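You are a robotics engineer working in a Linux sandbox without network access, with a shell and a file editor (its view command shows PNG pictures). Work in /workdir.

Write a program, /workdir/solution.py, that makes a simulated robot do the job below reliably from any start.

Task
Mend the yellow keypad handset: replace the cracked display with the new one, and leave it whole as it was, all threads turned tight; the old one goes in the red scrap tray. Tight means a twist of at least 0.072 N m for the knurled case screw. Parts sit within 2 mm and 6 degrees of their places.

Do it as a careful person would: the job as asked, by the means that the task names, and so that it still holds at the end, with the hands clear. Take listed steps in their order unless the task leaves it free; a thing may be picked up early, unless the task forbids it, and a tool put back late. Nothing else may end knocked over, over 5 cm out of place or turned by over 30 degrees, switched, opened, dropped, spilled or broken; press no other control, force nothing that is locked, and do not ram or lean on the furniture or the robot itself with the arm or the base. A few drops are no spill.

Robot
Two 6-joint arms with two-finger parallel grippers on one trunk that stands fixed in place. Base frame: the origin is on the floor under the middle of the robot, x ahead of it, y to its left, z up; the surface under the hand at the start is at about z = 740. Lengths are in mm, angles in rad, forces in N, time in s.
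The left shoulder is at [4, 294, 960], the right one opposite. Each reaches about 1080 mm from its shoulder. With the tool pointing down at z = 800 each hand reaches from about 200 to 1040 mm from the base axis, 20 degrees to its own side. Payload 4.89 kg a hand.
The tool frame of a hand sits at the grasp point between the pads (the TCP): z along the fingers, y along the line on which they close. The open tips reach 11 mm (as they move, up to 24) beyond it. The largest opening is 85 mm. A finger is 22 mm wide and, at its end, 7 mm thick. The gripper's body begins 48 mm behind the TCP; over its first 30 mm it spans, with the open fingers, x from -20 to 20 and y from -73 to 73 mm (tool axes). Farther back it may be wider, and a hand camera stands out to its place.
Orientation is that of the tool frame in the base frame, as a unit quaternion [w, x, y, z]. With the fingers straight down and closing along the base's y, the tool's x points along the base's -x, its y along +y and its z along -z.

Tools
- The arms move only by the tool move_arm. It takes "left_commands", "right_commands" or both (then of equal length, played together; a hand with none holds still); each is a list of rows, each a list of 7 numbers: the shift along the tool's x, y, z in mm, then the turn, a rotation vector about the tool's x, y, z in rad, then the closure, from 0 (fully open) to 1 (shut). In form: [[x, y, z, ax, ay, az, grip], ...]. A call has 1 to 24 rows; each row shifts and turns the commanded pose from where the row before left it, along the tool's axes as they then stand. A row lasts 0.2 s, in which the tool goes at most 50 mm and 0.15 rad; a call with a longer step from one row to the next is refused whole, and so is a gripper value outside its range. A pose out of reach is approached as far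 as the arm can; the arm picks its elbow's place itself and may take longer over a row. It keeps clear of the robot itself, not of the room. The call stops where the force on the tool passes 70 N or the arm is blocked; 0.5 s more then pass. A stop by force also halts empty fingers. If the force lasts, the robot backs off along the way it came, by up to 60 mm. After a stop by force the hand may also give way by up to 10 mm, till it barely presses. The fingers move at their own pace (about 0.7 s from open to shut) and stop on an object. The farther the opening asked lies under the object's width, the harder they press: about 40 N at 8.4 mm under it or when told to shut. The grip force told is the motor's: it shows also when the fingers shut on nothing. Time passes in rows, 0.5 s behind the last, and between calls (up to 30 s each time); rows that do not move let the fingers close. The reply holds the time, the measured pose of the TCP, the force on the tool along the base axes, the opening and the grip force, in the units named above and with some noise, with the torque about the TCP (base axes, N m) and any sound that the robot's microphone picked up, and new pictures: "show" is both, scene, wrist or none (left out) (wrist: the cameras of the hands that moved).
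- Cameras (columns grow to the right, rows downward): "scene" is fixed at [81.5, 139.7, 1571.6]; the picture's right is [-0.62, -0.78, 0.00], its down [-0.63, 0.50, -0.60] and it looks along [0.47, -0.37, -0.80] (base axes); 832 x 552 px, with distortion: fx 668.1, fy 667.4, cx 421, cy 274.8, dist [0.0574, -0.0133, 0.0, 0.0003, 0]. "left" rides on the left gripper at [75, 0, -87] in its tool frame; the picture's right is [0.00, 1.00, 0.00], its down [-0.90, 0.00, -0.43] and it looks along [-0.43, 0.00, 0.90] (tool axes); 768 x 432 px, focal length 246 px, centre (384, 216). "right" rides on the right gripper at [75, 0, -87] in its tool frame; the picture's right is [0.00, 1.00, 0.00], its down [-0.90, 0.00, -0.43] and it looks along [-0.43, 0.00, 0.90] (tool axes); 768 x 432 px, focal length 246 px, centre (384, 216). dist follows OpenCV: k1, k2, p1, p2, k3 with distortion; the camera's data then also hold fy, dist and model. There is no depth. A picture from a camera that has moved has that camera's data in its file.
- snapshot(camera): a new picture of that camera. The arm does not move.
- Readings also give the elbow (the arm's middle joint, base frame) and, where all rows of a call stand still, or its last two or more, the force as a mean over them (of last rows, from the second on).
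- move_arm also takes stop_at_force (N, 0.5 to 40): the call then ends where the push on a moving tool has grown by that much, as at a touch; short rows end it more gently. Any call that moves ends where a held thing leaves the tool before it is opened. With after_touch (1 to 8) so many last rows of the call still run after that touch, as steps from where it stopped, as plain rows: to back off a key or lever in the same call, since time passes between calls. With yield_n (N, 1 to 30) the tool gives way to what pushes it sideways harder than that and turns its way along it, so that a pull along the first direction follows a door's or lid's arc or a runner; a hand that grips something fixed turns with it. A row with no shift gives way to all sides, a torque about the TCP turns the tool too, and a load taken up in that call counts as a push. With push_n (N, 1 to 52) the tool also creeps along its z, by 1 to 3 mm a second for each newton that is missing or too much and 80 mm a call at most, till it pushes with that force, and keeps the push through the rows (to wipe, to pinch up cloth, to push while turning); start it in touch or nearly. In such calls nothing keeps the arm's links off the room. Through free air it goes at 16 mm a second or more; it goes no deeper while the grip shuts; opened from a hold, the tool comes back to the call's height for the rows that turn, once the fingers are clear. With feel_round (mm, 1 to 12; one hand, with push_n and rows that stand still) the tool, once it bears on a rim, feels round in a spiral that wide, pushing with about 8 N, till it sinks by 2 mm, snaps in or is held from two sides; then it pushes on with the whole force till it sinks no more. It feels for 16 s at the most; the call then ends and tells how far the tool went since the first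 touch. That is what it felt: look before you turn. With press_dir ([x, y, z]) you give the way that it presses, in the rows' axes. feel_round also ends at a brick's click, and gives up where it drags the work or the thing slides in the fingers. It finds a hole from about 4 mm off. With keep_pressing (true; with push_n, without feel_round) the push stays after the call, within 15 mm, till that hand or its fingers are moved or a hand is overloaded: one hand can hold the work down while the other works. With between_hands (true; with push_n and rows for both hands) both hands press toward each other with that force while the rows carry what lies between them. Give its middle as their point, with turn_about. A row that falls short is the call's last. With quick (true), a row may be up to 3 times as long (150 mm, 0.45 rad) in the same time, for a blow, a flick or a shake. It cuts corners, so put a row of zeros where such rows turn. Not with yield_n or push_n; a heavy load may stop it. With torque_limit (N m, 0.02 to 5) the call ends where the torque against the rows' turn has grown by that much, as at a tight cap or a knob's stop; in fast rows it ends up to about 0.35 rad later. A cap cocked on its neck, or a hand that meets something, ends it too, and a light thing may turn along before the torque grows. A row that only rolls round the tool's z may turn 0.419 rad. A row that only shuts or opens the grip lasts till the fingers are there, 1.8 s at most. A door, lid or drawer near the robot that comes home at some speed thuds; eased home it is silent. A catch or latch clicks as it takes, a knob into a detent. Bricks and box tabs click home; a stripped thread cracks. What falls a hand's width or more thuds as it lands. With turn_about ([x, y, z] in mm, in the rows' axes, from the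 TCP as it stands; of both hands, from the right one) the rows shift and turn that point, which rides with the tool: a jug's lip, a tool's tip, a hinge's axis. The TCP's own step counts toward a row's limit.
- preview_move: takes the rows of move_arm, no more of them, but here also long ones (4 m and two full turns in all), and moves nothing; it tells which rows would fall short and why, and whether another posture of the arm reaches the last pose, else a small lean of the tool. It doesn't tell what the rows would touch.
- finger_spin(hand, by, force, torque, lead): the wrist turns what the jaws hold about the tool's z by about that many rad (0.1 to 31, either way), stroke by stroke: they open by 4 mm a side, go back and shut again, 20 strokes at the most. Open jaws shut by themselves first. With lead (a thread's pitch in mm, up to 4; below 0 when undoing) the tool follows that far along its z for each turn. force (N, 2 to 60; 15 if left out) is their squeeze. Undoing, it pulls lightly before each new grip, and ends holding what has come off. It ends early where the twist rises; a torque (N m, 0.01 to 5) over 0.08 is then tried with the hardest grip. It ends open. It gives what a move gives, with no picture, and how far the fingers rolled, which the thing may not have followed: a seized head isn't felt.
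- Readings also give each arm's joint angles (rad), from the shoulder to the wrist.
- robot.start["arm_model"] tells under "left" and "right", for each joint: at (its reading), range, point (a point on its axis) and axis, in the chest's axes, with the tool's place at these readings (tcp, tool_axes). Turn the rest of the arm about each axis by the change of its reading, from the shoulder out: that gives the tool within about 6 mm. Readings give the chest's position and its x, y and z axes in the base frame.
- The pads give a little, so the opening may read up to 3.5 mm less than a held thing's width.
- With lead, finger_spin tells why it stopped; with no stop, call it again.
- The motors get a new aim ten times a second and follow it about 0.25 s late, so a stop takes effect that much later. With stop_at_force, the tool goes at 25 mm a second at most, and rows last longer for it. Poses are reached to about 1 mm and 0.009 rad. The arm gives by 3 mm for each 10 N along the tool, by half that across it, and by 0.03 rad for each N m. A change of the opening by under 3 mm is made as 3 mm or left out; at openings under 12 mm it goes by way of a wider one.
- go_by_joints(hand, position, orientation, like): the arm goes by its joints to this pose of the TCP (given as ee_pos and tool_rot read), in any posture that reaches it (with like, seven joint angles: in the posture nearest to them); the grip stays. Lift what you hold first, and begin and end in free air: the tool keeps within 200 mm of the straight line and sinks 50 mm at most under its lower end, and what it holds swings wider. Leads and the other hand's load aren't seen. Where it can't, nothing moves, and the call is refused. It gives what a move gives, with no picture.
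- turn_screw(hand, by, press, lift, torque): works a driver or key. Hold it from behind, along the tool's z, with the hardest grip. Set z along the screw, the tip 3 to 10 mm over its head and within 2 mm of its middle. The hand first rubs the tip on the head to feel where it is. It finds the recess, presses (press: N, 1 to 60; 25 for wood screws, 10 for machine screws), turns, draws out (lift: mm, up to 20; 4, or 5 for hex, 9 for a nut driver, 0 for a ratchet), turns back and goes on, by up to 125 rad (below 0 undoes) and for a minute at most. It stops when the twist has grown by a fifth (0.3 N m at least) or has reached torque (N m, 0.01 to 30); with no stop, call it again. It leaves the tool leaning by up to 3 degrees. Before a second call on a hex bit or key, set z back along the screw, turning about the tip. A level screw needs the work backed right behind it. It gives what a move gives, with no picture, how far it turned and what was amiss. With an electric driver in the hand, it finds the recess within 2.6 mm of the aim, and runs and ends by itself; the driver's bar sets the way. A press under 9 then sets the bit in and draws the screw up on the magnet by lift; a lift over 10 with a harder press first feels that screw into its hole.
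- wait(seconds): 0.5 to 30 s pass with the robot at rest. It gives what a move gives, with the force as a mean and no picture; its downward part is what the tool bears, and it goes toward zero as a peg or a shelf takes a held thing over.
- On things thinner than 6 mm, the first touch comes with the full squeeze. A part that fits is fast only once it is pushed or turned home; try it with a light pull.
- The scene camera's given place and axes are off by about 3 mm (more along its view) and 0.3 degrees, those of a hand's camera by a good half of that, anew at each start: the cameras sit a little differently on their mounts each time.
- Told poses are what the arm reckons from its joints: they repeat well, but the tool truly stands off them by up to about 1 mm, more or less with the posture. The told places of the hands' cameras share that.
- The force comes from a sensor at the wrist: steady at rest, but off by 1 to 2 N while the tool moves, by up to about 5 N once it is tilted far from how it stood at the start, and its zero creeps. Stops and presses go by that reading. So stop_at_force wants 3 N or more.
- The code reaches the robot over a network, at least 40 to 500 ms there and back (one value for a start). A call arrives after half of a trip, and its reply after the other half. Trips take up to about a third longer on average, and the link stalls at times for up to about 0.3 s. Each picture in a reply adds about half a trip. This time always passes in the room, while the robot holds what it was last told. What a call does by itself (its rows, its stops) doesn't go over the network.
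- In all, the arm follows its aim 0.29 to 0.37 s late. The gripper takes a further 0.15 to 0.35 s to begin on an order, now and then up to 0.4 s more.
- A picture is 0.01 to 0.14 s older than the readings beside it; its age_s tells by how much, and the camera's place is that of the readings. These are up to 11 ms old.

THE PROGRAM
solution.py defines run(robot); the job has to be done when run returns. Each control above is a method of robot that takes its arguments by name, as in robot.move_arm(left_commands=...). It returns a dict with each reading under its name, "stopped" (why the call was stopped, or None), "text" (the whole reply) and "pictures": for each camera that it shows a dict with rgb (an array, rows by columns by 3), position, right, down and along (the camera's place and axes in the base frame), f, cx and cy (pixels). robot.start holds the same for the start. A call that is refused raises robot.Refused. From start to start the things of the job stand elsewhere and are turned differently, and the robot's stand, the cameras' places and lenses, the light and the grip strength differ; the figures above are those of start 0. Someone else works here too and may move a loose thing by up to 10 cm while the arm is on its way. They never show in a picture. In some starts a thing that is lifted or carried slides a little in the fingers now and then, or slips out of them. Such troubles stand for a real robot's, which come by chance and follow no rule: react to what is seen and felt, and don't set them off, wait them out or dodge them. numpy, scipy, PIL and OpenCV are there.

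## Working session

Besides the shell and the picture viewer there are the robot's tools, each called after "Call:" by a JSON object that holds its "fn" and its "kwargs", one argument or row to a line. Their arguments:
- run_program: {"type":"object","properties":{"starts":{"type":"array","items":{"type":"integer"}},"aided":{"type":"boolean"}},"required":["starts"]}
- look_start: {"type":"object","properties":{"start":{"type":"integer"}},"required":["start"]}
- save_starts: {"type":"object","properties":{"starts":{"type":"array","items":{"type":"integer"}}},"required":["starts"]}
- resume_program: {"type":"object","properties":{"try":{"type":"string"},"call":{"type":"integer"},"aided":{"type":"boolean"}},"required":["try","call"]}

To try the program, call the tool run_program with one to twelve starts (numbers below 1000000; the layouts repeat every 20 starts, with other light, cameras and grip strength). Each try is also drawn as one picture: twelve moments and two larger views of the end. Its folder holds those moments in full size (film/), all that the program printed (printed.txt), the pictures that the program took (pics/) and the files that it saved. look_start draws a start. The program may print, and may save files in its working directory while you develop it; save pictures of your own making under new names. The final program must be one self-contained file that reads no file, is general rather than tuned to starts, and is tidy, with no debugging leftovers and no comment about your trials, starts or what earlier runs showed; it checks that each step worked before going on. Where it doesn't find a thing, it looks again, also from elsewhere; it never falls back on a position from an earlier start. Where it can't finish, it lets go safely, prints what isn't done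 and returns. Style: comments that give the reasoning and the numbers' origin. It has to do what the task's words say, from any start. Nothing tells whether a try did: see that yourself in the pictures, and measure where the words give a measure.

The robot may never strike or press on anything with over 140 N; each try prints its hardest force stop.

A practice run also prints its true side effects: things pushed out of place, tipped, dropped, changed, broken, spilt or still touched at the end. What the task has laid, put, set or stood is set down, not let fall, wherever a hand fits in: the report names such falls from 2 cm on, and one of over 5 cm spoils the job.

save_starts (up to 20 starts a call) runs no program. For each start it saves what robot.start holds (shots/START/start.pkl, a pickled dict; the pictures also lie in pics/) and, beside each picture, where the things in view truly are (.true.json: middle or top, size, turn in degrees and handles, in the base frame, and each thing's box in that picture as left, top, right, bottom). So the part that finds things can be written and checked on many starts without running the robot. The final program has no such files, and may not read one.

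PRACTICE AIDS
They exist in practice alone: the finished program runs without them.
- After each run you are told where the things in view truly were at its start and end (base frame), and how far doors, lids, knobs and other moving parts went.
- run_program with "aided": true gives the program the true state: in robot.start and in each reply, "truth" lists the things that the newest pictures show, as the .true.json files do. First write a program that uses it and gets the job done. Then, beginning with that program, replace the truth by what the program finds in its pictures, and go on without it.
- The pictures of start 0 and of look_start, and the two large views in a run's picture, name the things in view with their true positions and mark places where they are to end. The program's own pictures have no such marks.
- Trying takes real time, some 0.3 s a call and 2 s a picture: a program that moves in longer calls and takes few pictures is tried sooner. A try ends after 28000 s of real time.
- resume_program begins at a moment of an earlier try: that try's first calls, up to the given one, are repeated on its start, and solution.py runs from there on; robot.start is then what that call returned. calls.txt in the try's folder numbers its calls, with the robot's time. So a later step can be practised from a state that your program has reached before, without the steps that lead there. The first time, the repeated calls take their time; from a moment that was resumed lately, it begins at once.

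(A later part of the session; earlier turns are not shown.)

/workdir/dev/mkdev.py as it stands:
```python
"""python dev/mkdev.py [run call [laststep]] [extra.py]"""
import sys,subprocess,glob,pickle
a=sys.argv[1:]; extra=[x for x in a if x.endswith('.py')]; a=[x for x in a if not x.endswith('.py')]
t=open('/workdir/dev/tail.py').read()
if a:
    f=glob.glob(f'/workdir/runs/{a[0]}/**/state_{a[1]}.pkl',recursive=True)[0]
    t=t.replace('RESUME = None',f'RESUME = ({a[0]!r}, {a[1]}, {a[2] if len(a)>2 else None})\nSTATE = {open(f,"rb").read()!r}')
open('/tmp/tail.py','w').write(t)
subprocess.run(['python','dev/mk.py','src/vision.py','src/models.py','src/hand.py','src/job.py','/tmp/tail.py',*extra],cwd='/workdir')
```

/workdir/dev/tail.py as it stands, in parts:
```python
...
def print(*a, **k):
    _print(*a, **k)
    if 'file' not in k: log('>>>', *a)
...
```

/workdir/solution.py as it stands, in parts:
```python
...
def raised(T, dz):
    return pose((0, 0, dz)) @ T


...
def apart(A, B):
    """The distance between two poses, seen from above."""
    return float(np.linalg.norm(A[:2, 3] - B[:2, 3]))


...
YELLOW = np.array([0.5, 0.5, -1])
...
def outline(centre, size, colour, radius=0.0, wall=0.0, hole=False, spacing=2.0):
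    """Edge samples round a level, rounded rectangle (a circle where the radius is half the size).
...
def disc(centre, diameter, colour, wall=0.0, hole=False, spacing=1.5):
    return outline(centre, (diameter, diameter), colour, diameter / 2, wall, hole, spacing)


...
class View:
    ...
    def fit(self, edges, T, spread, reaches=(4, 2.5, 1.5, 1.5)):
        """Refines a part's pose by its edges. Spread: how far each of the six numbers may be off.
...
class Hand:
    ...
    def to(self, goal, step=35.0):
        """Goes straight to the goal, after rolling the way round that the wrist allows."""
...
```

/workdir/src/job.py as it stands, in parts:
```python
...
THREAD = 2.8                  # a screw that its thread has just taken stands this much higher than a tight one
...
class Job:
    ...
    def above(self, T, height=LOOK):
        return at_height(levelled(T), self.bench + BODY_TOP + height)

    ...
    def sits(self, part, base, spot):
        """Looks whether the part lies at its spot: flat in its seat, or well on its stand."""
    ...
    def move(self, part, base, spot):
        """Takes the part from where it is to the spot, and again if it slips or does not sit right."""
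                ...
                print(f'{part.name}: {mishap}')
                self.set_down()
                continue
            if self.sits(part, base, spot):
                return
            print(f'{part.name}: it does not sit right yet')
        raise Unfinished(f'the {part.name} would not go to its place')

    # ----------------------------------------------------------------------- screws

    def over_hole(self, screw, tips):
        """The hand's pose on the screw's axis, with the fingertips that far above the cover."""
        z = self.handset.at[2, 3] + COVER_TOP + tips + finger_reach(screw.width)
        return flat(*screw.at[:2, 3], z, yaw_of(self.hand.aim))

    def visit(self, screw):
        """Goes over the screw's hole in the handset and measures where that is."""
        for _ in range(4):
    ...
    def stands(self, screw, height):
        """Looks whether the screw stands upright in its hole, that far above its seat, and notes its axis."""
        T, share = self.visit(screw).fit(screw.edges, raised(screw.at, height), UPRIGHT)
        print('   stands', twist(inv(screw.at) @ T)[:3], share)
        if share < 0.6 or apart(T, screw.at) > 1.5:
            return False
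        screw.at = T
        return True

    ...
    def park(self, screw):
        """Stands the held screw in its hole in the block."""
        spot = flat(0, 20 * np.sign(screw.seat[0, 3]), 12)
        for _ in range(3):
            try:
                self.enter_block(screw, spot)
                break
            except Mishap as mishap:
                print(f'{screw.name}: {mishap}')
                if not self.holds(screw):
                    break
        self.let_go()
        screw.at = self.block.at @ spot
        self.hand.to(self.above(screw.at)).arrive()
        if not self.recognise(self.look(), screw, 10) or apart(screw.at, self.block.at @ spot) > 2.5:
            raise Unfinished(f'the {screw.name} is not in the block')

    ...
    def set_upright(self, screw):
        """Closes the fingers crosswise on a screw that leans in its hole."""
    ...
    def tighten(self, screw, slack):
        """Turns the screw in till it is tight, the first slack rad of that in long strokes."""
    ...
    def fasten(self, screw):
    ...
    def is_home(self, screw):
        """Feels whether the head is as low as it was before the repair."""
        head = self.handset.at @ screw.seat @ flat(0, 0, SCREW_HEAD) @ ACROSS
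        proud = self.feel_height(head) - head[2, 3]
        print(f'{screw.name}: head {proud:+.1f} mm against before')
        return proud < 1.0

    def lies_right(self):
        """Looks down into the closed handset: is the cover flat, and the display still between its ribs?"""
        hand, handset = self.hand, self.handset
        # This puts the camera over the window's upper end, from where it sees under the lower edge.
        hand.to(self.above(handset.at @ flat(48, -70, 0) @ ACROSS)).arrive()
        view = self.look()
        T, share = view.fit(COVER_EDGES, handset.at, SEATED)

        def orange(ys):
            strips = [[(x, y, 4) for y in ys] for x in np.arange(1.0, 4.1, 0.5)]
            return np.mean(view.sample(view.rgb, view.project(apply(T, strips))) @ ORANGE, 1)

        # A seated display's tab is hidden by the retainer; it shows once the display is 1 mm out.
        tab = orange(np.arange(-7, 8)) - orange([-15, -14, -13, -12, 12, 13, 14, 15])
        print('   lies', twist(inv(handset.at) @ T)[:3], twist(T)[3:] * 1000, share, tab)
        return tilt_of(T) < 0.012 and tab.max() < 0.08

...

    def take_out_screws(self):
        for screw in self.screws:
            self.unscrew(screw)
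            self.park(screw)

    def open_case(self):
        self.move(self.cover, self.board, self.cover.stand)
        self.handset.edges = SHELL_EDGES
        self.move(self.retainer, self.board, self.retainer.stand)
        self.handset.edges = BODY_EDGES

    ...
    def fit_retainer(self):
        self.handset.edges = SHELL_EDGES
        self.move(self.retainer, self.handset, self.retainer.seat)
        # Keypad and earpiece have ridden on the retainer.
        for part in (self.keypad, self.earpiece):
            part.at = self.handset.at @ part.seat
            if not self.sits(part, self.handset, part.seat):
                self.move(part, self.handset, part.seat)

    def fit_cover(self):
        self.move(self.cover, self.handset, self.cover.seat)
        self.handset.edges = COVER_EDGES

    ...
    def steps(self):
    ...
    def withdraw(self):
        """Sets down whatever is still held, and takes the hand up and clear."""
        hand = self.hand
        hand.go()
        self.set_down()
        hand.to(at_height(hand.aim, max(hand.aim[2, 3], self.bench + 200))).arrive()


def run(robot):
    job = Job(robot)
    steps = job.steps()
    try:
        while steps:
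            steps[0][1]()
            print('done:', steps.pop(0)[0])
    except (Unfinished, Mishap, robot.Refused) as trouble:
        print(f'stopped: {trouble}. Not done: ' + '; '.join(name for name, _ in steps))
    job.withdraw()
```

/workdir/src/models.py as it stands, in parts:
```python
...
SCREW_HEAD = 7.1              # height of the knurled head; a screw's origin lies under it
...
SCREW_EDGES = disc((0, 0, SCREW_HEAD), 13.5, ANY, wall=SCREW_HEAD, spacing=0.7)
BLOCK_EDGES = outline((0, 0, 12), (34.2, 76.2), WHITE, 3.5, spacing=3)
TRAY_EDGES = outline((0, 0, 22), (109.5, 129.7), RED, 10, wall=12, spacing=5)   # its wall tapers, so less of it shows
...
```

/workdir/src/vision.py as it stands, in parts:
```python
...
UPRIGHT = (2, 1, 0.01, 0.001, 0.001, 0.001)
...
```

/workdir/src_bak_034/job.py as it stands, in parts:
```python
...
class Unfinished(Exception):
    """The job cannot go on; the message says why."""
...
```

```bash
cd /workdir; python - <<'E'
s=open('src/models.py').read()
s=s.replace('''BLOCK_EDGES =''','''# On the cover the head's side mirrors the yellow, so that its top shows better than its outline.
HEAD_EDGES = np.vstack([SCREW_EDGES, disc((0, 0, SCREW_HEAD), 13.5, -YELLOW, spacing=0.7)])
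BLOCK_EDGES =''')
open('src/models.py','w').write(s)
s=open('src/job.py').read()
s=s.replace('''self.visit(screw).fit(screw.edges, raised(screw.at, height), UPRIGHT)''','''self.visit(screw).fit(HEAD_EDGES, raised(screw.at, height), UPRIGHT)''')
s=s.replace("if share < 0.6 or apart(T, screw.at) > 1.5:","if share < 0.55 or apart(T, screw.at) > 1.5:")
s=s.replace('''        for _ in range(3):
            if self.stands(screw, THREAD):
                # The head seats after 30 rad or more.
                return self.tighten(screw, 29)
            print(f'{screw.name}: it does not stand in its hole')
            self.set_upright(screw)
        raise Unfinished(f'the {screw.name} is not in its hole')
''','''        for _ in range(3):
            if self.stands(screw, THREAD):
                # The head seats after 30 rad or more.
                return self.tighten(screw, 29)
            print(f'{screw.name}: it does not stand in its hole')
            self.set_upright(screw)
        raise Unfinished(f'the {screw.name} is not in its hole')
''')
s=s.replace('''        for screw in self.screws:
            self.fasten(screw)
            print(self.is_home(screw), self.lies_right())
        # The second screw may have drawn the cover down a little further under the first.
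        self.stands(self.screws[0], 0)
        self.tighten(self.screws[0], 0)
''','''        reworked = count = 0
        while count < len(self.screws):
            screw, count = self.screws[count], count + 1
            self.fasten(screw)
            if not (self.is_home(screw) and self.lies_right()):
                if reworked == 2:
                    raise Unfinished('the handset does not close as it did before')
                self.rework(self.screws[:count])
                reworked, count = reworked + 1, 0
        # The second screw may have drawn the cover down a little further under the first.
        self.stands(self.screws[0], 0)
        self.tighten(self.screws[0], 0)

    def rework(self, screws):
        """Opens the handset again and puts everything in it back into its seat."""
        print('something is out of its seat: the handset is opened again')
        self.take_out_screws(screws)
        self.open_case()
        self.reseat(self.new)
        self.fit_retainer()
        self.fit_cover()
''')
s=s.replace('''    def take_out_screws(self):
        for screw in self.screws:
''','''    def take_out_screws(self, screws=None):
        for screw in screws or self.screws:
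''')
s=s.replace('''        for part in (self.keypad, self.earpiece):
            part.at = self.handset.at @ part.seat
            if not self.sits(part, self.handset, part.seat):
                self.move(part, self.handset, part.seat)
''','''        self.reseat(self.keypad)
        self.reseat(self.earpiece)
''')
s=s.replace('''    # ----------------------------------------------------------------------- screws
''','''    def reseat(self, part):
        """Checks a part that should be in its seat already, and puts it there if it is not."""
        part.at = self.handset.at @ part.seat
        if not self.sits(part, self.handset, part.seat):
            self.move(part, self.handset, part.seat)

    # ----------------------------------------------------------------------- screws
''')
s=s.replace('''    steps = job.steps()
    try:
''','''    steps, troubles = job.steps(), (Unfinished, Mishap, robot.Refused)
    try:
''')
s=s.replace('''    except (Unfinished, Mishap, robot.Refused) as trouble:
        print(f'stopped: {trouble}. Not done: ' + '; '.join(name for name, _ in steps))
    job.withdraw()''','''    except troubles as trouble:
        print(f'stopped: {trouble}. Not done: ' + '; '.join(name for name, _ in steps))
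    try:
        job.withdraw()
    except troubles as trouble:
        print(f'the hand could not be taken clear: {trouble}')''')
open('src/job.py','w').write(s)
E
cat > dev/x_rework.py <<'E'
def _fs(self):
    for s in self.screws:
        self.stands(s, 0)
        print(self.is_home(s), self.lies_right())
    self.rework(self.screws)
    _fs0(self)
_fs0 = Job.fasten_screws
Job.fasten_screws = _fs
E
tail -3 runs/026_start34/calls.txt; tail -3 runs/026_start37/calls.txt; python dev/mkdev.py 026_start34 142 dev/x_rework.py; sed -i "s/RESUME = ('026_start34', 142, None)/RESUME = ('026_start34', 217, None)/" solution.py; grep -n '^RESUME' solution.py; tail -5 runs/026_start34/debug.txt | cut -c1-200
```

```text
215 479.3 s move_arm
216 480.2 s move_arm
217 482.8 s move_arm
285 651.3 s move_arm
286 651.8 s snapshot
287 655.1 s move_arm
1151:RESUME = ('026_start34', 217, None)
#215 t=479.3 press<feel_height<fasten<fasten_screws n=3 [793.60 -210.40 804.30 | 2 -4 2] F=[-0.26, -0.12, 2.47] Tz=0.03 w=0.0 ff=31.3 q7=0.099 
>>> upper screw: twist 0.094 N m, head +0.1 mm against before
>>> done: turn the case screws tight
#216 t=480.2 withdraw n=1 [793.60 -210.30 811.30 | 2 -2 2] F=[-0.1, 0.1, -0.3] Tz=-0.02 w=0.0 ff=32.8 q7=0.099 
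#217 t=482.8 withdraw n=7 [793.90 -210.40 939.60 | -4 -2 2] F=[0.4, -0.2, 0.0] Tz=0.0 w=10.8 ff=0.2 q7=0.101 
```

```bash
cd /workdir; cat > dev/x_rework.py <<'E'
def _fs(self):
    self.hand.aim = self.hand.at.copy()
    for s in self.screws:
        self.stands(s, 0)
        print(self.is_home(s), self.lies_right())
    self.rework(self.screws)
    _fs0(self)
_fs0 = Job.fasten_screws
Job.fasten_screws = _fs
E
python dev/mkdev.py 026_start34 142 dev/x_rework.py; sed -i "s/RESUME = ('026_start34', 142, None)/RESUME = ('026_start34', 217, None)/" solution.py
```

```text
(no output)
```

Call:
{"fn": "resume_program", "kwargs": {
  "try": "026_start34",
  "call": 217,
  "aided": true
}}

```text
start 34: the program ran to its end; ended at 962 s after 220 calls; force stops 0; side effects: none; picture: runs/044_start34/film.png
truly, at the start (base frame, mm): new display middle [611.0, -93.0, 754.0], turned -95.0 degrees; display retainer middle [735.0, -210.0, 765.0], turned -90.0 degrees; keypad middle [707.0, -210.0, 771.0], turned -90.0 degrees; yellow front cover middle [735.0, -210.0, 768.0], turned -90.0 degrees; knurled case screw middle [674.0, -210.0, 774.0], turned -90.0 degrees; knurled case screw middle [796.0, -210.0, 774.0], turned -90.0 degrees; cracked display middle [755.0, -210.0, 764.0], turned -90.0 degrees; red scrap tray top [775.0, -390.0, 744.0], turned -90.0 degrees; processor shield middle [615.0, 159.0, 754.0], turned -90.0 degrees; vibration motor middle [615.0, 211.0, 755.0], turned -90.0 degrees; zoom camera middle [670.0, 159.0, 754.0], turned -90.0 degrees; wide camera middle [670.0, 211.0, 754.0], turned -90.0 degrees; charging port module middle [615.0, 263.0, 755.0], turned -90.0 degrees; sim holder middle [670.0, 263.0, 754.0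], turned -90.0 degrees; lens ring middle [725.0, 211.0, 754.0], turned -90.0 degrees; screw block middle [635.0, -360.0, 746.0], turned -90.0 degrees
truly, at the end (base frame, mm): new display middle [755.0, -210.0, 764.0], turned -90.0 degrees; display retainer middle [735.0, -210.0, 765.0], turned -90.0 degrees; keypad middle [707.0, -210.0, 771.0], turned -90.0 degrees; yellow front cover middle [735.0, -210.0, 768.0], turned -90.0 degrees; knurled case screw middle [674.0, -210.0, 774.0], turned -91.0 degrees; knurled case screw middle [796.0, -210.0, 774.0], turned 56.0 degrees; handset body middle [735.0, -210.0, 762.0], turned -90.0 degrees; screw block middle [634.0, -359.0, 746.0], turned -91.0 degrees; spares board middle [715.0, -42.0, 749.0], turned -95.0 degrees; red scrap tray middle [775.0, -390.0, 751.0], turned -90.0 degrees; repair leaflet middle [990.0, -157.0, 873.0], turned -92.0 degrees; speaker module middle [615.0, 315.0, 755.0], turned -90.0 degrees; charging port module middle [615.0, 263.0, 755.0], turned -90.0 degrees; vibration motor middle [615.0, 211.0, 755.0], turned -90.0 degrees; processor shield middle [615.0, 159.0, 754.0], turned -90.0 degrees; radio shield middle [670.0, 315.0, 754.0], turned -90.0 degrees
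   stands [ 0.47  0.36 -0.  ] 0.8515625
lower screw: head -0.0 mm against before
   lies [ 0.13 -0.24  0.29] [-1.64  0.35 -5.22] 0.9652173913043478 [0.18 0.23 0.25 0.22 0.15 0.07 0.03]
True False
   stands [-0.    0.43 -0.  ] 0.78125
upper screw: head +0.2 mm against before
   lies [ 0.02 -0.11  0.25] [-1.17  1.1  -5.68] 0.9695652173913043 [0.17 0.22 0.23 0.21 0.14 0.07 0.03]
True False
something is out of its seat: the handset is opened again
   enter [  0.     0.   -25.71] [  0.03   0.11 -25.71] [  0.     0.   -25.34]
   enter [  0.     0.   -25.71] [  0.48  -0.06 -25.71] [  0.     0.   -24.74]
   put cover [ 0.47 -0.79  0.47  0.    0.   -0.01]
   put retainer [ 0.32  0.48 -0.    0.    0.   -0.  ]
   sits new display [ 3.87 -1.94  0.62] [-1.17 -4.14  9.11]
   put new display [ 0.36  0.08 -0.87  0.   -0.01 -0.  ]
   sits new display [ 0.14 -0.02  0.01] [-2.54 -0.34 -5.46]
   put retainer [-0.43  0.03  0.08  0.   -0.    0.  ]
   sits retainer [-0.06  0.1   0.14] [0.36 3.34 2.3 ]
   sits keypad [-0.21 -0.15 -0.05] [ 1.33 -4.29  1.78]
   sits earpiece [ 0.18  0.03 -0.06] [-0.05  0.89 -0.51]
   put cover [ 0.32 -0.33  0.27  0.   -0.   -0.  ]
   sits cover [ 0.42 -0.01  0.1 ] [-1.9  -1.16  0.23]
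   insert [  0.01   0.19 -25.35]
   stands [0.39 0.03 2.8 ] 0.7109375
lower screw: twist 0.095 N m after 32.5 rad
lower screw: head +0.2 mm against before
   lies [ 0.7  -0.53  0.08] [-0.91  2.25  0.2 ] 0.9695652173913043 [-0.02 -0.02 -0.02 -0.01 -0.01 -0.    0.  ]
   insert [ -0.12  -0.03 -25.65]
   stands [-0.26 -0.11  2.8 ] 0.7890625
upper screw: twist 0.109 N m after 32.5 rad
upper screw: head -0.2 mm against before
   lies [-0.34  0.56  0.24] [-0.65  2.51 -5.37] 0.9608695652173913 [-0.01 -0.01 -0.01 -0.01 -0.    0.    0.  ]
   stands [ 0.35  0.45 -0.  ] 0.8203125
lower screw: twist 0.125 N m after 1.4 rad
done: turn the case screws tight
```

```bash
cd /workdir; cat > dev/x_check.py <<'E'
def _fs(self):
    self.hand.aim = self.hand.at.copy()
    for s in self.screws:
        self.stands(s, 0)
        print(self.is_home(s), self.lies_right())
Job.fasten_screws = _fs
E
python dev/mkdev.py 026_start37 149 dev/x_check.py; sed -i "s/RESUME = ('026_start37', 149, None)/RESUME = ('026_start37', 287, None)/" solution.py; grep -n '^RESUME' solution.py; tail -12 runs/026_start37/printed.txt
```

```text
1151:RESUME = ('026_start37', 287, None)
upper screw: the upper screw has slid off the wrist's axis
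   enter [  1.99   0.65 -27.86] [  1.84   1.12 -28.15] [  1.99   0.65 -25.64]
   enter [  0.     0.   -26.15] [  0.71   0.67 -26.32] [  0.     0.   -28.14]
upper screw: the upper screw has slid off the wrist's axis
   enter [  1.87   0.66 -27.96] [  1.9    1.08 -28.23] [  1.87   0.66 -25.34]
   enter [  0.     0.   -25.55] [  0.38   0.15 -25.62] [  0.     0.   -27.64]
upper screw: the upper screw has slid off the wrist's axis
   enter [  1.64   0.69 -27.43] [  1.75   1.32 -27.6 ] [  1.64   0.69 -24.84]
   enter [  0.     0.   -25.95] [ -0.     0.34 -26.12] [  0.     0.   -28.24]
upper screw: the upper screw has slid off the wrist's axis
   enter [  1.8    0.73 -28.19] [  1.8    1.57 -28.49] [  1.8    0.73 -25.54]
stopped: the upper screw would not go into its hole. Not done: turn the case screws tight
```

Call:
{"fn": "resume_program", "kwargs": {
  "try": "026_start37",
  "call": 287,
  "aided": true
}}

```text
start 37: the program ran to its end; ended at 681 s after 12 calls; force stops 0; side effects: none; picture: runs/045_start37/film.png
truly, at the start (base frame, mm): new display middle [514.0, -108.0, 754.0], turned -78.0 degrees; display retainer middle [635.0, -210.0, 765.0], turned -90.0 degrees; keypad middle [607.0, -210.0, 771.0], turned -90.0 degrees; yellow front cover middle [635.0, -210.0, 768.0], turned -90.0 degrees; knurled case screw middle [574.0, -210.0, 774.0], turned -90.0 degrees; knurled case screw middle [696.0, -210.0, 774.0], turned -90.0 degrees; cracked display middle [655.0, -210.0, 764.0], turned -90.0 degrees; red scrap tray top [675.0, -390.0, 744.0], turned -90.0 degrees; spares board middle [599.0, -29.0, 749.0], turned -78.0 degrees; zoom camera middle [570.0, 159.0, 754.0], turned -90.0 degrees; processor shield middle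 [515.0, 159.0, 754.0], turned -90.0 degrees; screw block middle [535.0, -360.0, 746.0], turned -90.0 degrees; module bracket middle [690.0, 159.0, 754.0], turned -90.0 degrees; wide camera middle [570.0, 211.0, 754.0], turned -90.0 degrees; vibration motor middle [515.0, 211.0, 755.0], turned -90.0 degrees; lens ring middle [625.0, 211.0, 754.0], turned -90.0 degrees
truly, at the end (base frame, mm): new display middle [657.0, -210.0, 765.0], turned -89.0 degrees; display retainer middle [636.0, -209.0, 767.0], turned -89.0 degrees; keypad middle [607.0, -209.0, 772.0], turned -89.0 degrees; yellow front cover middle [634.0, -209.0, 769.0], turned -89.0 degrees; knurled case screw middle [574.0, -210.0, 774.0], turned 77.0 degrees; knurled case screw middle [536.0, -337.0, 753.0], turned -41.0 degrees; cracked display middle [676.0, -390.0, 746.0], turned -90.0 degrees; red scrap tray top [675.0, -390.0, 744.0], turned -90.0 degrees; handset body middle [635.0, -210.0, 762.0], turned -90.0 degrees; repair leaflet middle [881.0, -259.0, 873.0], turned -90.0 degrees; red scrap tray middle [675.0, -390.0, 751.0], turned -90.0 degrees; spares board middle [599.0, -29.0, 749.0], turned -78.0 degrees; screw block middle [536.0, -357.0, 746.0], turned -90.0 degrees; speaker module middle [515.0, 315.0, 755.0], turned -90.0 degrees; charging port module middle [515.0, 263.0, 755.0], turned -90.0 degrees; vibration motor middle [515.0, 211.0, 755.0], turned -90.0 degrees
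   stands [ 0.5   0.57 -0.  ] 0.8046875
lower screw: head +0.4 mm against before
   lies [-0.01  0.5   1.42] [  0.41 -20.39  19.75] 0.9608695652173913 [ 0.04  0.06  0.08  0.07  0.04  0.01 -0.  ]
True False
   stands [ 0.34 -1.11  0.  ] 0.1796875
stopped: the fingers feel nothing where a screw head should be. Not done: turn the case screws tight
```

```bash
cd /workdir; sed -i 's/tab.max() < 0.08/tab.max() < 0.05/' src/job.py; cat > dev/x_lean.py <<'E'
def _fs(self):
    self.hand.aim = self.hand.at.copy()
    screw = self.screws[0]
    self.hand.closure = 1 - 22 / 85
    self.hand.to(self.above(self.hand.aim))
    for _ in range(3):
        if self.stands(screw, THREAD):
            self.tighten(screw, 29)
            break
        print(f'{screw.name}: it does not stand in its hole')
        self.set_upright(screw)
    print(self.is_home(screw), self.lies_right())
Job.fasten_screws = _fs
E
python dev/mkdev.py 026_start34 142 dev/x_lean.py; sed -i "s/RESUME = ('026_start34', 142, None)/RESUME = ('040_start34', 170, None)/" solution.py; grep -n '^RESUME' solution.py
```

```text
1151:RESUME = ('040_start34', 170, None)
```

Call:
{"fn": "resume_program", "kwargs": {
  "try": "040_start34",
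  "call": 170,
  "aided": true
}}

```text
start 34: the program ran to its end; ended at 428 s after 33 calls; force stops 0; side effects: none; picture: runs/046_start34/film.png
truly, at the start (base frame, mm): new display middle [611.0, -93.0, 754.0], turned -95.0 degrees; display retainer middle [735.0, -210.0, 765.0], turned -90.0 degrees; keypad middle [707.0, -210.0, 771.0], turned -90.0 degrees; yellow front cover middle [735.0, -210.0, 768.0], turned -90.0 degrees; knurled case screw middle [674.0, -210.0, 774.0], turned -90.0 degrees; knurled case screw middle [796.0, -210.0, 774.0], turned -90.0 degrees; cracked display middle [755.0, -210.0, 764.0], turned -90.0 degrees; red scrap tray top [775.0, -390.0, 744.0], turned -90.0 degrees; processor shield middle [615.0, 159.0, 754.0], turned -90.0 degrees; vibration motor middle [615.0, 211.0, 755.0], turned -90.0 degrees; zoom camera middle [670.0, 159.0, 754.0], turned -90.0 degrees; wide camera middle [670.0, 211.0, 754.0], turned -90.0 degrees; charging port module middle [615.0, 263.0, 755.0], turned -90.0 degrees; sim holder middle [670.0, 263.0, 754.0], turned -90.0 degrees; lens ring middle [725.0, 211.0, 754.0], turned -90.0 degrees; screw block middle [635.0, -360.0, 746.0], turned -90.0 degrees
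truly, at the end (base frame, mm): new display middle [755.0, -210.0, 764.0], turned -91.0 degrees; display retainer middle [735.0, -210.0, 765.0], turned -90.0 degrees; keypad middle [707.0, -210.0, 771.0], turned -90.0 degrees; earpiece capsule middle [782.0, -210.0, 769.0], turned -90.0 degrees; yellow front cover middle [735.0, -210.0, 768.0], turned -90.0 degrees; knurled case screw middle [674.0, -210.0, 774.0], turned -167.0 degrees; knurled case screw middle [634.0, -339.0, 753.0], turned -36.0 degrees; cracked display middle [775.0, -390.0, 746.0], turned -90.0 degrees; red scrap tray top [775.0, -390.0, 744.0], turned -90.0 degrees; handset body middle [735.0, -210.0, 762.0], turned -90.0 degrees; red scrap tray middle [775.0, -390.0, 751.0], turned -90.0 degrees; screw block middle [634.0, -359.0, 746.0], turned -91.0 degrees; repair leaflet middle [990.0, -157.0, 873.0], turned -92.0 degrees; spares board middle [715.0, -42.0, 749.0], turned -95.0 degrees; speaker module middle [615.0, 315.0, 755.0], turned -90.0 degrees; charging port module middle [615.0, 263.0, 755.0], turned -90.0 degrees
   stands [-1.29 -0.43  2.8 ] 0.234375
lower screw: it does not stand in its hole
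   stands [ 0.47 -0.32  2.8 ] 0.7734375
lower screw: twist 0.099 N m after 32.2 rad
lower screw: head -0.1 mm against before
   lies [ 0.16 -0.44  0.05] [-0.56  2.57 -4.32] 0.9782608695652174 [-0.   -0.01 -0.01 -0.    0.    0.    0.  ]
True True
done: turn the case screws tight
```

```bash
cd /workdir; python dev/mkdev.py; grep -n '^RESUME' solution.py; rm -rf src_bak_047; cp -r src src_bak_047
```

```text
1151:RESUME = None
```

Call:
{"fn": "run_program", "kwargs": {
  "starts": [52,56,40,41,42,43,44,45,46,47,48,49],
  "aided": true
}}

```text
start 52: the program ran to its end; ended at 539 s after 211 calls; force stops 0; side effects: none; picture: runs/047_start52/film.png
truly, at the start (base frame, mm): new display middle [397.0, -70.0, 754.0], turned -103.0 degrees; display retainer middle [535.0, -210.0, 765.0], turned -90.0 degrees; keypad middle [507.0, -210.0, 771.0], turned -90.0 degrees; yellow front cover middle [535.0, -210.0, 768.0], turned -90.0 degrees; knurled case screw middle [474.0, -210.0, 774.0], turned -90.0 degrees; knurled case screw middle [596.0, -210.0, 774.0], turned -90.0 degrees; cracked display middle [555.0, -210.0, 764.0], turned -90.0 degrees; red scrap tray top [575.0, -390.0, 744.0], turned -90.0 degrees; spares board middle [508.0, -35.0, 749.0], turned -103.0 degrees; screw block middle [435.0, -360.0, 746.0], turned -90.0 degrees; module bracket middle [590.0, 159.0, 754.0], turned -90.0 degrees; zoom camera middle [470.0, 159.0, 754.0], turned -90.0 degrees; lens ring middle [525.0, 211.0, 754.0], turned -90.0 degrees; processor shield middle [415.0, 159.0, 754.0], turned -90.0 degrees; handset body middle [535.0, -210.0, 762.0], turned -90.0 degrees; wide camera middle [470.0, 211.0, 754.0], turned -90.0 degrees
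truly, at the end (base frame, mm): new display middle [556.0, -210.0, 764.0], turned -90.0 degrees; display retainer middle [536.0, -210.0, 765.0], turned -90.0 degrees; keypad middle [508.0, -210.0, 771.0], turned -90.0 degrees; yellow front cover middle [536.0, -210.0, 768.0], turned -90.0 degrees; knurled case screw middle [475.0, -210.0, 774.0], turned -142.0 degrees; knurled case screw middle [680.0, -292.0, 747.0], turned -22.0 degrees; cracked display middle [576.0, -390.0, 746.0], turned -90.0 degrees; red scrap tray top [575.0, -390.0, 744.0], turned -90.0 degrees; handset body middle [535.0, -210.0, 762.0], turned -90.0 degrees; repair leaflet middle [789.0, -210.0, 873.0], turned -90.0 degrees; red scrap tray middle [575.0, -390.0, 751.0], turned -90.0 degrees; spares board middle [508.0, -35.0, 749.0], turned -103.0 degrees; screw block middle [435.0, -360.0, 746.0], turned -90.0 degrees; radio shield middle [470.0, 315.0, 754.0], turned -90.0 degrees; speaker module middle [415.0, 315.0, 755.0], turned -90.0 degrees; sim holder middle [470.0, 263.0, 754.0], turned -90.0 degrees
done: find and measure the handset
done: find spares board, screw block and scrap tray
   enter [  0.     0.   -25.71] [  0.24  -0.11 -25.71] [  0.     0.   -25.14]
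   enter [  0.     0.   -25.71] [  0.15  -0.09 -25.71] [  0.     0.   -25.44]
done: take out the case screws
   put cover [ 0.66 -0.03  0.38  0.    0.   -0.  ]
   put retainer [ 0.06  0.23  0.13  0.   -0.    0.  ]
done: lift off cover and retainer
   put cracked display [ 0.26  0.    0.14  0.   -0.    0.  ]
done: put the cracked display in the scrap tray
   put new display [ 0.41  0.38  1.38  0.   -0.    0.  ]
   sits new display [0.08 0.09 0.02] [0.9  0.6  1.07]
done: fit the new display
   put retainer [ 0.05 -0.17  0.91 -0.   -0.    0.  ]
   sits retainer [ 0.28 -0.29  0.52] [-0.41  4.27 -0.  ]
   sits keypad [-0.08 -0.06  0.39] [-0.93 -8.11  0.26]
   sits earpiece [ 0.45 -0.22 -0.07] [-0.29  0.91  4.5 ]
done: put back retainer, keypad and earpiece
   put cover [ 0.52  0.11  0.43 -0.   -0.    0.  ]
   sits cover [0.47 0.06 0.21] [-0.56  1.22  2.53]
done: put back the cover
   insert [  0.47   0.01 -25.84]
   stands [-0.13  0.02  2.8 ] 0.7734375
lower screw: twist 0.104 N m after 32.2 rad
lower screw: head +0.2 mm against before
   lies [-0.13 -0.74  0.23] [-0.02 -0.41  4.08] 0.9739130434782609 [-0.01 -0.02 -0.02 -0.02 -0.01 -0.   -0.  ]
   insert [  0.23   0.07 -25.85]
   stands [-0.   -0.16  2.8 ] 0.1484375
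upper screw: it does not stand in its hole
   stands [0.23 0.13 2.8 ] 0.140625
upper screw: it does not stand in its hole
   stands [0.64 0.36 2.8 ] 0.15625
upper screw: it does not stand in its hole
stopped: the upper screw is not in its hole. Not done: turn the case screws tight

start 56: the program ran to its end; ended at 527 s after 230 calls; force stops 0; side effects: none; picture: runs/047_start56/film.png
truly, at the start (base frame, mm): new display middle [428.0, -109.0, 754.0], turned -82.0 degrees; display retainer middle [535.0, -210.0, 765.0], turned -90.0 degrees; keypad middle [507.0, -210.0, 771.0], turned -90.0 degrees; yellow front cover middle [535.0, -210.0, 768.0], turned -90.0 degrees; knurled case screw middle [474.0, -210.0, 774.0], turned -90.0 degrees; knurled case screw middle [596.0, -210.0, 774.0], turned -90.0 degrees; cracked display middle [555.0, -210.0, 764.0], turned -90.0 degrees; red scrap tray top [575.0, -390.0, 744.0], turned -90.0 degrees; screw block middle [435.0, -360.0, 746.0], turned -90.0 degrees; spares board middle [518.0, -35.0, 749.0], turned -82.0 degrees; red scrap tray middle [575.0, -390.0, 751.0], turned -90.0 degrees; handset body middle [535.0, -210.0, 762.0], turned -90.0 degrees; repair leaflet middle [789.0, -210.0, 873.0], turned -90.0 degrees; module bracket middle [590.0, 159.0, 754.0], turned -90.0 degrees; zoom camera middle [470.0, 159.0, 754.0], turned -90.0 degrees; processor shield middle [415.0, 159.0, 754.0], turned -90.0 degrees
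truly, at the end (base frame, mm): new display middle [555.0, -210.0, 764.0], turned -90.0 degrees; display retainer middle [535.0, -210.0, 765.0], turned -90.0 degrees; keypad middle [507.0, -210.0, 771.0], turned -90.0 degrees; yellow front cover middle [536.0, -210.0, 768.0], turned -90.0 degrees; knurled case screw middle [474.0, -210.0, 774.0], turned -144.0 degrees; knurled case screw middle [596.0, -210.0, 774.0], turned -134.0 degrees; cracked display middle [576.0, -390.0, 746.0], turned -90.0 degrees; red scrap tray top [575.0, -390.0, 744.0], turned -90.0 degrees; handset body middle [535.0, -210.0, 762.0], turned -90.0 degrees; screw block middle [435.0, -360.0, 746.0], turned -90.0 degrees; spares board middle [518.0, -35.0, 749.0], turned -82.0 degrees; red scrap tray middle [575.0, -390.0, 751.0], turned -90.0 degrees; radio shield middle [470.0, 315.0, 754.0], turned -90.0 degrees; speaker module middle [415.0, 315.0, 755.0], turned -90.0 degrees; sim holder middle [470.0, 263.0, 754.0], turned -90.0 degrees; charging port module middle [415.0, 263.0, 755.0], turned -90.0 degrees
done: find and measure the handset
done: find spares board, screw block and scrap tray
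   enter [  0.     0.   -25.71] [  0.52  -0.04 -25.71] [  0.     0.   -24.64]
   enter [  0.     0.   -25.71] [  0.71  -0.03 -25.71] [  0.     0.   -25.34]
done: take out the case screws
   put cover [ 0.35 -0.2   0.44 -0.    0.   -0.  ]
   put retainer [ 0.19 -0.08  0.15  0.   -0.    0.  ]
done: lift off cover and retainer
   put cracked display [0.31 0.07 0.28 0.   0.   0.  ]
done: put the cracked display in the scrap tray
   put new display [ 0.38  0.22  1.33 -0.    0.    0.  ]
   sits new display [ 0.17  0.11 -0.03] [ 0.57 -3.3   7.58]
done: fit the new display
   put retainer [0.2  0.24 0.65 0.01 0.   0.  ]
   sits retainer [-0.1   0.28  0.49] [-2.3   0.04 -0.34]
   sits keypad [-0.23  0.22  0.13] [ 0.38 -5.54 -2.35]
   sits earpiece [ 0.33  0.32 -0.01] [ 0.34  0.97 -2.64]
done: put back retainer, keypad and earpiece
   put cover [ 0.48 -0.01  0.07 -0.   -0.   -0.  ]
   sits cover [ 0.64 -0.11  0.31] [-3.   -2.26 -2.21]
done: put back the cover
   insert [  0.19   0.13 -25.95]
   stands [-0.25 -0.14  2.8 ] 0.8046875
lower screw: twist 0.108 N m after 32.5 rad
lower screw: head +0.0 mm against before
   lies [ 0.04 -0.25  0.15] [ 0.27 -2.22 -2.22] 0.9521739130434783 [-0.01 -0.01 -0.01 -0.01 -0.01 -0.01 -0.  ]
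   insert [  0.01   0.11 -25.65]
   stands [-0.73 -0.05  2.8 ] 0.8203125
upper screw: twist 0.126 N m after 32.2 rad
upper screw: head +0.0 mm against before
   lies [-0.04  0.43 -0.04] [-1.31 -1.77 -7.13] 0.9478260869565217 [-0.01 -0.01 -0.01 -0.01 -0.01 -0.01 -0.01]
   stands [-0.11  0.26 -0.  ] 0.8203125
lower screw: twist 0.093 N m after 1.4 rad
done: turn the case screws tight

start 40: the program ran to its end; ended at 248 s after 106 calls; force stops 0; side effects: none; picture: runs/047_start40/film.png
truly, at the start (base frame, mm): new display middle [428.0, -62.0, 754.0], turned -87.0 degrees; display retainer middle [535.0, -210.0, 765.0], turned -90.0 degrees; keypad middle [507.0, -210.0, 771.0], turned -90.0 degrees; yellow front cover middle [535.0, -210.0, 768.0], turned -90.0 degrees; knurled case screw middle [474.0, -210.0, 774.0], turned -90.0 degrees; knurled case screw middle [596.0, -210.0, 774.0], turned -90.0 degrees; cracked display middle [555.0, -210.0, 764.0], turned -90.0 degrees; red scrap tray top [575.0, -390.0, 744.0], turned -90.0 degrees; screw block middle [435.0, -360.0, 746.0], turned -90.0 degrees; spares board middle [524.0, 3.0, 749.0], turned -87.0 degrees; module bracket middle [590.0, 159.0, 754.0], turned -90.0 degrees; red scrap tray middle [575.0, -390.0, 751.0], turned -90.0 degrees; repair leaflet middle [797.0, -198.0, 873.0], turned -90.0 degrees; handset body middle [535.0, -210.0, 762.0], turned -90.0 degrees; zoom camera middle [470.0, 159.0, 754.0], turned -90.0 degrees; camera bezel middle [590.0, 237.0, 754.0], turned -90.0 degrees
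truly, at the end (base frame, mm): new display middle [428.0, -62.0, 754.0], turned -87.0 degrees; display retainer middle [567.0, -127.0, 743.0], turned -88.0 degrees; keypad middle [539.0, -128.0, 749.0], turned -88.0 degrees; earpiece capsule middle [614.0, -126.0, 747.0], turned -88.0 degrees; yellow front cover middle [577.0, 56.0, 755.0], turned -87.0 degrees; knurled case screw middle [435.0, -380.0, 753.0], turned -43.0 degrees; knurled case screw middle [436.0, -340.0, 753.0], turned -38.0 degrees; cracked display middle [555.0, -210.0, 764.0], turned -90.0 degrees; red scrap tray top [575.0, -390.0, 744.0], turned -90.0 degrees; handset body middle [535.0, -210.0, 762.0], turned -90.0 degrees; spares board middle [524.0, 3.0, 749.0], turned -87.0 degrees; repair leaflet middle [797.0, -198.0, 873.0], turned -90.0 degrees; sim holder middle [470.0, 263.0, 754.0], turned -90.0 degrees; earpiece module middle [525.0, 315.0, 754.0], turned -90.0 degrees; lens ring middle [525.0, 263.0, 754.0], turned -90.0 degrees; wide camera middle [470.0, 211.0, 754.0], turned -90.0 degrees
done: find and measure the handset
done: find spares board, screw block and scrap tray
   enter [  0.     0.   -25.71] [  0.56  -0.04 -25.71] [  0.     0.   -24.64]
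   enter [  0.     0.   -25.71] [  0.44  -0.44 -25.71] [  0.     0.   -25.34]
done: take out the case screws
   put cover [ 1.38 -0.34  0.25 -0.   -0.   -0.  ]
retainer: stopped in row 11 (right hand): the held thing left the tool; the commanded pose is now the measured one
retainer: the fingers met something beside the retainer
retainer: the fingers met something beside the retainer
retainer: the fingers met something beside the retainer
retainer: the fingers met something beside the retainer
stopped: the retainer would not go to its place. Not done: lift off cover and retainer; put the cracked display in the scrap tray; fit the new display; put back retainer, keypad and earpiece; put back the cover; turn the case screws tight

start 41: the program ran to its end; ended at 537 s after 230 calls; force stops 0; side effects: none; picture: runs/047_start41/film.png
truly, at the start (base frame, mm): new display middle [600.0, -132.0, 754.0], turned -94.0 degrees; display retainer middle [735.0, -260.0, 765.0], turned -90.0 degrees; keypad middle [707.0, -260.0, 771.0], turned -90.0 degrees; yellow front cover middle [735.0, -260.0, 768.0], turned -90.0 degrees; knurled case screw middle [674.0, -260.0, 774.0], turned -90.0 degrees; knurled case screw middle [796.0, -260.0, 774.0], turned -90.0 degrees; cracked display middle [755.0, -260.0, 764.0], turned -90.0 degrees; red scrap tray top [775.0, -440.0, 744.0], turned -90.0 degrees; processor shield middle [615.0, 109.0, 754.0], turned -90.0 degrees; zoom camera middle [670.0, 109.0, 754.0], turned -90.0 degrees; spares board middle [704.0, -79.0, 749.0], turned -94.0 degrees; vibration motor middle [615.0, 161.0, 755.0], turned -90.0 degrees; wide camera middle [670.0, 161.0, 754.0], turned -90.0 degrees; lens ring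 middle [725.0, 161.0, 754.0], turned -90.0 degrees; module bracket middle [790.0, 109.0, 754.0], turned -90.0 degrees; charging port module middle [615.0, 213.0, 755.0], turned -90.0 degrees
truly, at the end (base frame, mm): new display middle [755.0, -260.0, 764.0], turned -90.0 degrees; display retainer middle [735.0, -260.0, 765.0], turned -90.0 degrees; keypad middle [708.0, -259.0, 771.0], turned -90.0 degrees; yellow front cover middle [735.0, -260.0, 768.0], turned -90.0 degrees; knurled case screw middle [674.0, -260.0, 774.0], turned -128.0 degrees; knurled case screw middle [796.0, -260.0, 774.0], turned -127.0 degrees; cracked display middle [775.0, -440.0, 746.0], turned -90.0 degrees; red scrap tray top [775.0, -440.0, 744.0], turned -90.0 degrees; handset body middle [735.0, -260.0, 762.0], turned -90.0 degrees; screw block middle [635.0, -410.0, 746.0], turned -90.0 degrees; spares board middle [704.0, -79.0, 749.0], turned -94.0 degrees; red scrap tray middle [775.0, -440.0, 751.0], turned -90.0 degrees; repair leaflet middle [972.0, -263.0, 873.0], turned -91.0 degrees; speaker module middle [615.0, 265.0, 755.0], turned -90.0 degrees; charging port module middle [615.0, 213.0, 755.0], turned -90.0 degrees; vibration motor middle [615.0, 161.0, 755.0], turned -90.0 degrees
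done: find and measure the handset
done: find spares board, screw block and scrap tray
   enter [  0.     0.   -25.71] [  0.71   0.01 -25.71] [  0.     0.   -24.84]
   enter [  0.     0.   -25.71] [  0.07  -0.02 -25.71] [  0.     0.   -25.14]
done: take out the case screws
   put cover [ 0.45 -0.35  0.19  0.   -0.    0.  ]
   put retainer [ 0.11  0.11  0.    0.   -0.   -0.  ]
done: lift off cover and retainer
   put cracked display [-0.17  0.01 -0.26 -0.    0.    0.  ]
done: put the cracked display in the scrap tray
   put new display [ 0.17  0.18  1.15 -0.    0.    0.  ]
   sits new display [0.14 0.   0.03] [-2.18 -5.12  2.45]
done: fit the new display
   put retainer [-0.4   0.3   1.38  0.    0.    0.01]
   put retainer [ 0.44  0.42  0.69 -0.    0.    0.  ]
   sits retainer [ 0.04 -0.15  0.21] [-0.38  2.39  5.51]
   sits keypad [-0.21 -0.35  0.19] [ 0.71 -4.76  3.79]
   sits earpiece [ 0.18 -0.12  0.03] [-0.34  0.04  4.18]
done: put back retainer, keypad and earpiece
   put cover [-0.17  0.16  0.18 -0.   -0.    0.  ]
   sits cover [ 0.16  0.23 -0.19] [ 0.23 -1.34  3.44]
done: put back the cover
   insert [  0.33  -0.01 -25.75]
   stands [ 0.68 -0.07  2.8 ] 0.8046875
lower screw: twist 0.103 N m after 32.2 rad
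lower screw: head -0.2 mm against before
   lies [-0.23 -0.52 -0.19] [ 0.57 -0.91  6.81] 0.9782608695652174 [-0.03 -0.03 -0.02 -0.02 -0.02 -0.01 -0.01]
   insert [  0.28  -0.05 -25.65]
   stands [ 0.15 -0.15  2.8 ] 0.7890625
upper screw: twist 0.110 N m after 32.2 rad
upper screw: head -0.3 mm against before
   lies [-0.05  0.55  0.07] [-0.48 -2.45  0.57] 0.9652173913043478 [-0.02 -0.03 -0.03 -0.02 -0.01 -0.01 -0.  ]
   stands [ 0.78  0.38 -0.  ] 0.8359375
lower screw: twist 0.100 N m after 1.0 rad
done: turn the case screws tight

start 42: the program ran to its end; ended at 517 s after 235 calls; force stops 0; side effects: none; picture: runs/047_start42/film.png
truly, at the start (base frame, mm): new display middle [560.0, -123.0, 754.0], turned -88.0 degrees; display retainer middle [685.0, -260.0, 765.0], turned -90.0 degrees; keypad middle [657.0, -260.0, 771.0], turned -90.0 degrees; yellow front cover middle [685.0, -260.0, 768.0], turned -90.0 degrees; knurled case screw middle [624.0, -260.0, 774.0], turned -90.0 degrees; knurled case screw middle [746.0, -260.0, 774.0], turned -90.0 degrees; cracked display middle [705.0, -260.0, 764.0], turned -90.0 degrees; red scrap tray top [725.0, -440.0, 744.0], turned -90.0 degrees; zoom camera middle [620.0, 109.0, 754.0], turned -90.0 degrees; processor shield middle [565.0, 109.0, 754.0], turned -90.0 degrees; module bracket middle [740.0, 109.0, 754.0], turned -90.0 degrees; wide camera middle [620.0, 161.0, 754.0], turned -90.0 degrees; lens ring middle [675.0, 161.0, 754.0], turned -90.0 degrees; screw block middle [585.0, -410.0, 746.0], turned -90.0 degrees; spares board middle [658.0, -59.0, 749.0], turned -88.0 degrees; vibration motor middle [565.0, 161.0, 755.0], turned -90.0 degrees
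truly, at the end (base frame, mm): new display middle [705.0, -260.0, 764.0], turned -90.0 degrees; display retainer middle [685.0, -260.0, 765.0], turned -90.0 degrees; keypad middle [657.0, -260.0, 771.0], turned -90.0 degrees; yellow front cover middle [685.0, -260.0, 768.0], turned -90.0 degrees; knurled case screw middle [624.0, -260.0, 774.0], turned -130.0 degrees; knurled case screw middle [746.0, -260.0, 774.0], turned -131.0 degrees; cracked display middle [725.0, -440.0, 746.0], turned -90.0 degrees; red scrap tray top [725.0, -440.0, 744.0], turned -90.0 degrees; handset body middle [685.0, -260.0, 762.0], turned -90.0 degrees; screw block middle [585.0, -410.0, 746.0], turned -90.0 degrees; red scrap tray middle [725.0, -440.0, 751.0], turned -90.0 degrees; spares board middle [658.0, -59.0, 749.0], turned -88.0 degrees; speaker module middle [565.0, 265.0, 755.0], turned -90.0 degrees; repair leaflet middle [939.0, -292.0, 873.0], turned -87.0 degrees; charging port module middle [565.0, 213.0, 755.0], turned -90.0 degrees; radio shield middle [620.0, 265.0, 754.0], turned -90.0 degrees
done: find and measure the handset
done: find spares board, screw block and scrap tray
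   enter [  0.     0.   -25.71] [  0.44   0.05 -25.71] [  0.     0.   -24.74]
   enter [  0.     0.   -25.71] [  0.08   0.01 -25.71] [  0.     0.   -26.24]
done: take out the case screws
   put cover [ 1.03 -0.13 -0.17  0.    0.   -0.  ]
   put retainer [ 0.05  0.58 -0.11  0.   -0.   -0.  ]
done: lift off cover and retainer
   put cracked display [-0.07  0.24 -0.25  0.    0.    0.  ]
done: put the cracked display in the scrap tray
   put new display [0.23 0.2  0.82 0.   0.   0.  ]
   sits new display [ 0.13  0.31 -0.01] [-2.22 -0.61 10.33]
done: fit the new display
   put retainer [ 0.43  0.2   0.12 -0.    0.    0.  ]
   sits retainer [0.16 0.26 0.5 ] [0.12 0.53 0.21]
   sits keypad [-0.16  0.04  0.23] [-1.26 -4.4  -1.59]
   sits earpiece [ 0.2   0.09 -0.05] [-0.15  0.48  0.44]
done: put back retainer, keypad and earpiece
   put cover [-0.1   0.42 -0.31 -0.    0.   -0.  ]
   sits cover [-0.22  0.3  -0.09] [ 1.7  -1.35 -1.55]
done: put back the cover
   insert [ -0.13   0.3  -25.45]
   stands [ 0.4 -0.5  2.8] 0.7734375
lower screw: twist 0.093 N m after 32.5 rad
lower screw: head -0.3 mm against before
   lies [ 0.33 -0.11  0.07] [ 3.24 -0.86 -4.95] 0.8521739130434782 [-0.03 -0.02 -0.01  0.    0.01  0.02  0.03]
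   insert [ -0.11   0.22 -25.55]
   stands [-0.24 -0.44  2.8 ] 0.765625
upper screw: twist 0.098 N m after 33.9 rad
upper screw: head -0.2 mm against before
   lies [-0.01 -0.3   0.05] [ 3.13  2.06 -6.83] 0.8347826086956521 [-0.01 -0.01 -0.01 -0.    0.01  0.02  0.02]
   stands [ 0.49  0.04 -0.  ] 0.8203125
lower screw: twist 0.093 N m after 1.0 rad
done: turn the case screws tight

start 43: the program ran to its end; ended at 279 s after 115 calls; force stops 0; side effects: none; picture: runs/047_start43/film.png
truly, at the start (base frame, mm): new display middle [506.0, -93.0, 754.0], turned -80.0 degrees; display retainer middle [635.0, -210.0, 765.0], turned -90.0 degrees; keypad middle [607.0, -210.0, 771.0], turned -90.0 degrees; yellow front cover middle [635.0, -210.0, 768.0], turned -90.0 degrees; knurled case screw middle [574.0, -210.0, 774.0], turned -90.0 degrees; knurled case screw middle [696.0, -210.0, 774.0], turned -90.0 degrees; cracked display middle [655.0, -210.0, 764.0], turned -90.0 degrees; red scrap tray top [675.0, -390.0, 744.0], turned -90.0 degrees; zoom camera middle [570.0, 159.0, 754.0], turned -90.0 degrees; processor shield middle [515.0, 159.0, 754.0], turned -90.0 degrees; spares board middle [593.0, -16.0, 749.0], turned -80.0 degrees; wide camera middle [570.0, 211.0, 754.0], turned -90.0 degrees; vibration motor middle [515.0, 211.0, 755.0], turned -90.0 degrees; lens ring middle [625.0, 211.0, 754.0], turned -90.0 degrees; module bracket middle [690.0, 159.0, 754.0], turned -90.0 degrees; module parts board middle [610.0, 237.0, 748.0], turned -90.0 degrees
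truly, at the end (base frame, mm): new display middle [506.0, -93.0, 754.0], turned -80.0 degrees; display retainer middle [674.0, -52.0, 755.0], turned -80.0 degrees; keypad middle [646.0, -57.0, 761.0], turned -80.0 degrees; earpiece capsule middle [720.0, -43.0, 759.0], turned -80.0 degrees; yellow front cover middle [640.0, 43.0, 755.0], turned -80.0 degrees; knurled case screw middle [535.0, -380.0, 753.0], turned -41.0 degrees; knurled case screw middle [535.0, -340.0, 753.0], turned -34.0 degrees; cracked display middle [679.0, -361.0, 746.0], turned -85.0 degrees; red scrap tray top [677.0, -395.0, 744.0], turned -90.0 degrees; red scrap tray middle [677.0, -395.0, 751.0], turned -90.0 degrees; screw block middle [535.0, -360.0, 746.0], turned -90.0 degrees; handset body middle [635.0, -210.0, 762.0], turned -90.0 degrees; repair leaflet middle [888.0, -171.0, 873.0], turned -93.0 degrees; speaker module middle [515.0, 315.0, 755.0], turned -90.0 degrees; charging port module middle [515.0, 263.0, 755.0], turned -90.0 degrees; vibration motor middle [515.0, 211.0, 755.0], turned -90.0 degrees
done: find and measure the handset
done: find spares board, screw block and scrap tray
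   enter [  0.     0.   -25.71] [  0.56  -0.   -25.71] [  0.     0.   -25.04]
   enter [  0.     0.   -25.71] [  0.05  -0.01 -25.71] [  0.     0.   -25.04]
done: take out the case screws
   put cover [ 1.09 -0.62  0.47 -0.   -0.    0.  ]
   put retainer [ 0.15 -0.22 -0.02  0.    0.    0.  ]
done: lift off cover and retainer
cracked display: stopped in row 13 (right hand): the held thing left the tool; the commanded pose is now the measured one
cracked display: the fingers met something beside the cracked display
cracked display: the fingers met something beside the cracked display
cracked display: the fingers met something beside the cracked display
cracked display: the fingers met something beside the cracked display
stopped: the cracked display would not go to its place. Not done: put the cracked display in the scrap tray; fit the new display; put back retainer, keypad and earpiece; put back the cover; turn the case screws tight

start 44: the program ran to its end; ended at 523 s after 232 calls; force stops 0; side effects: none; picture: runs/047_start44/film.png
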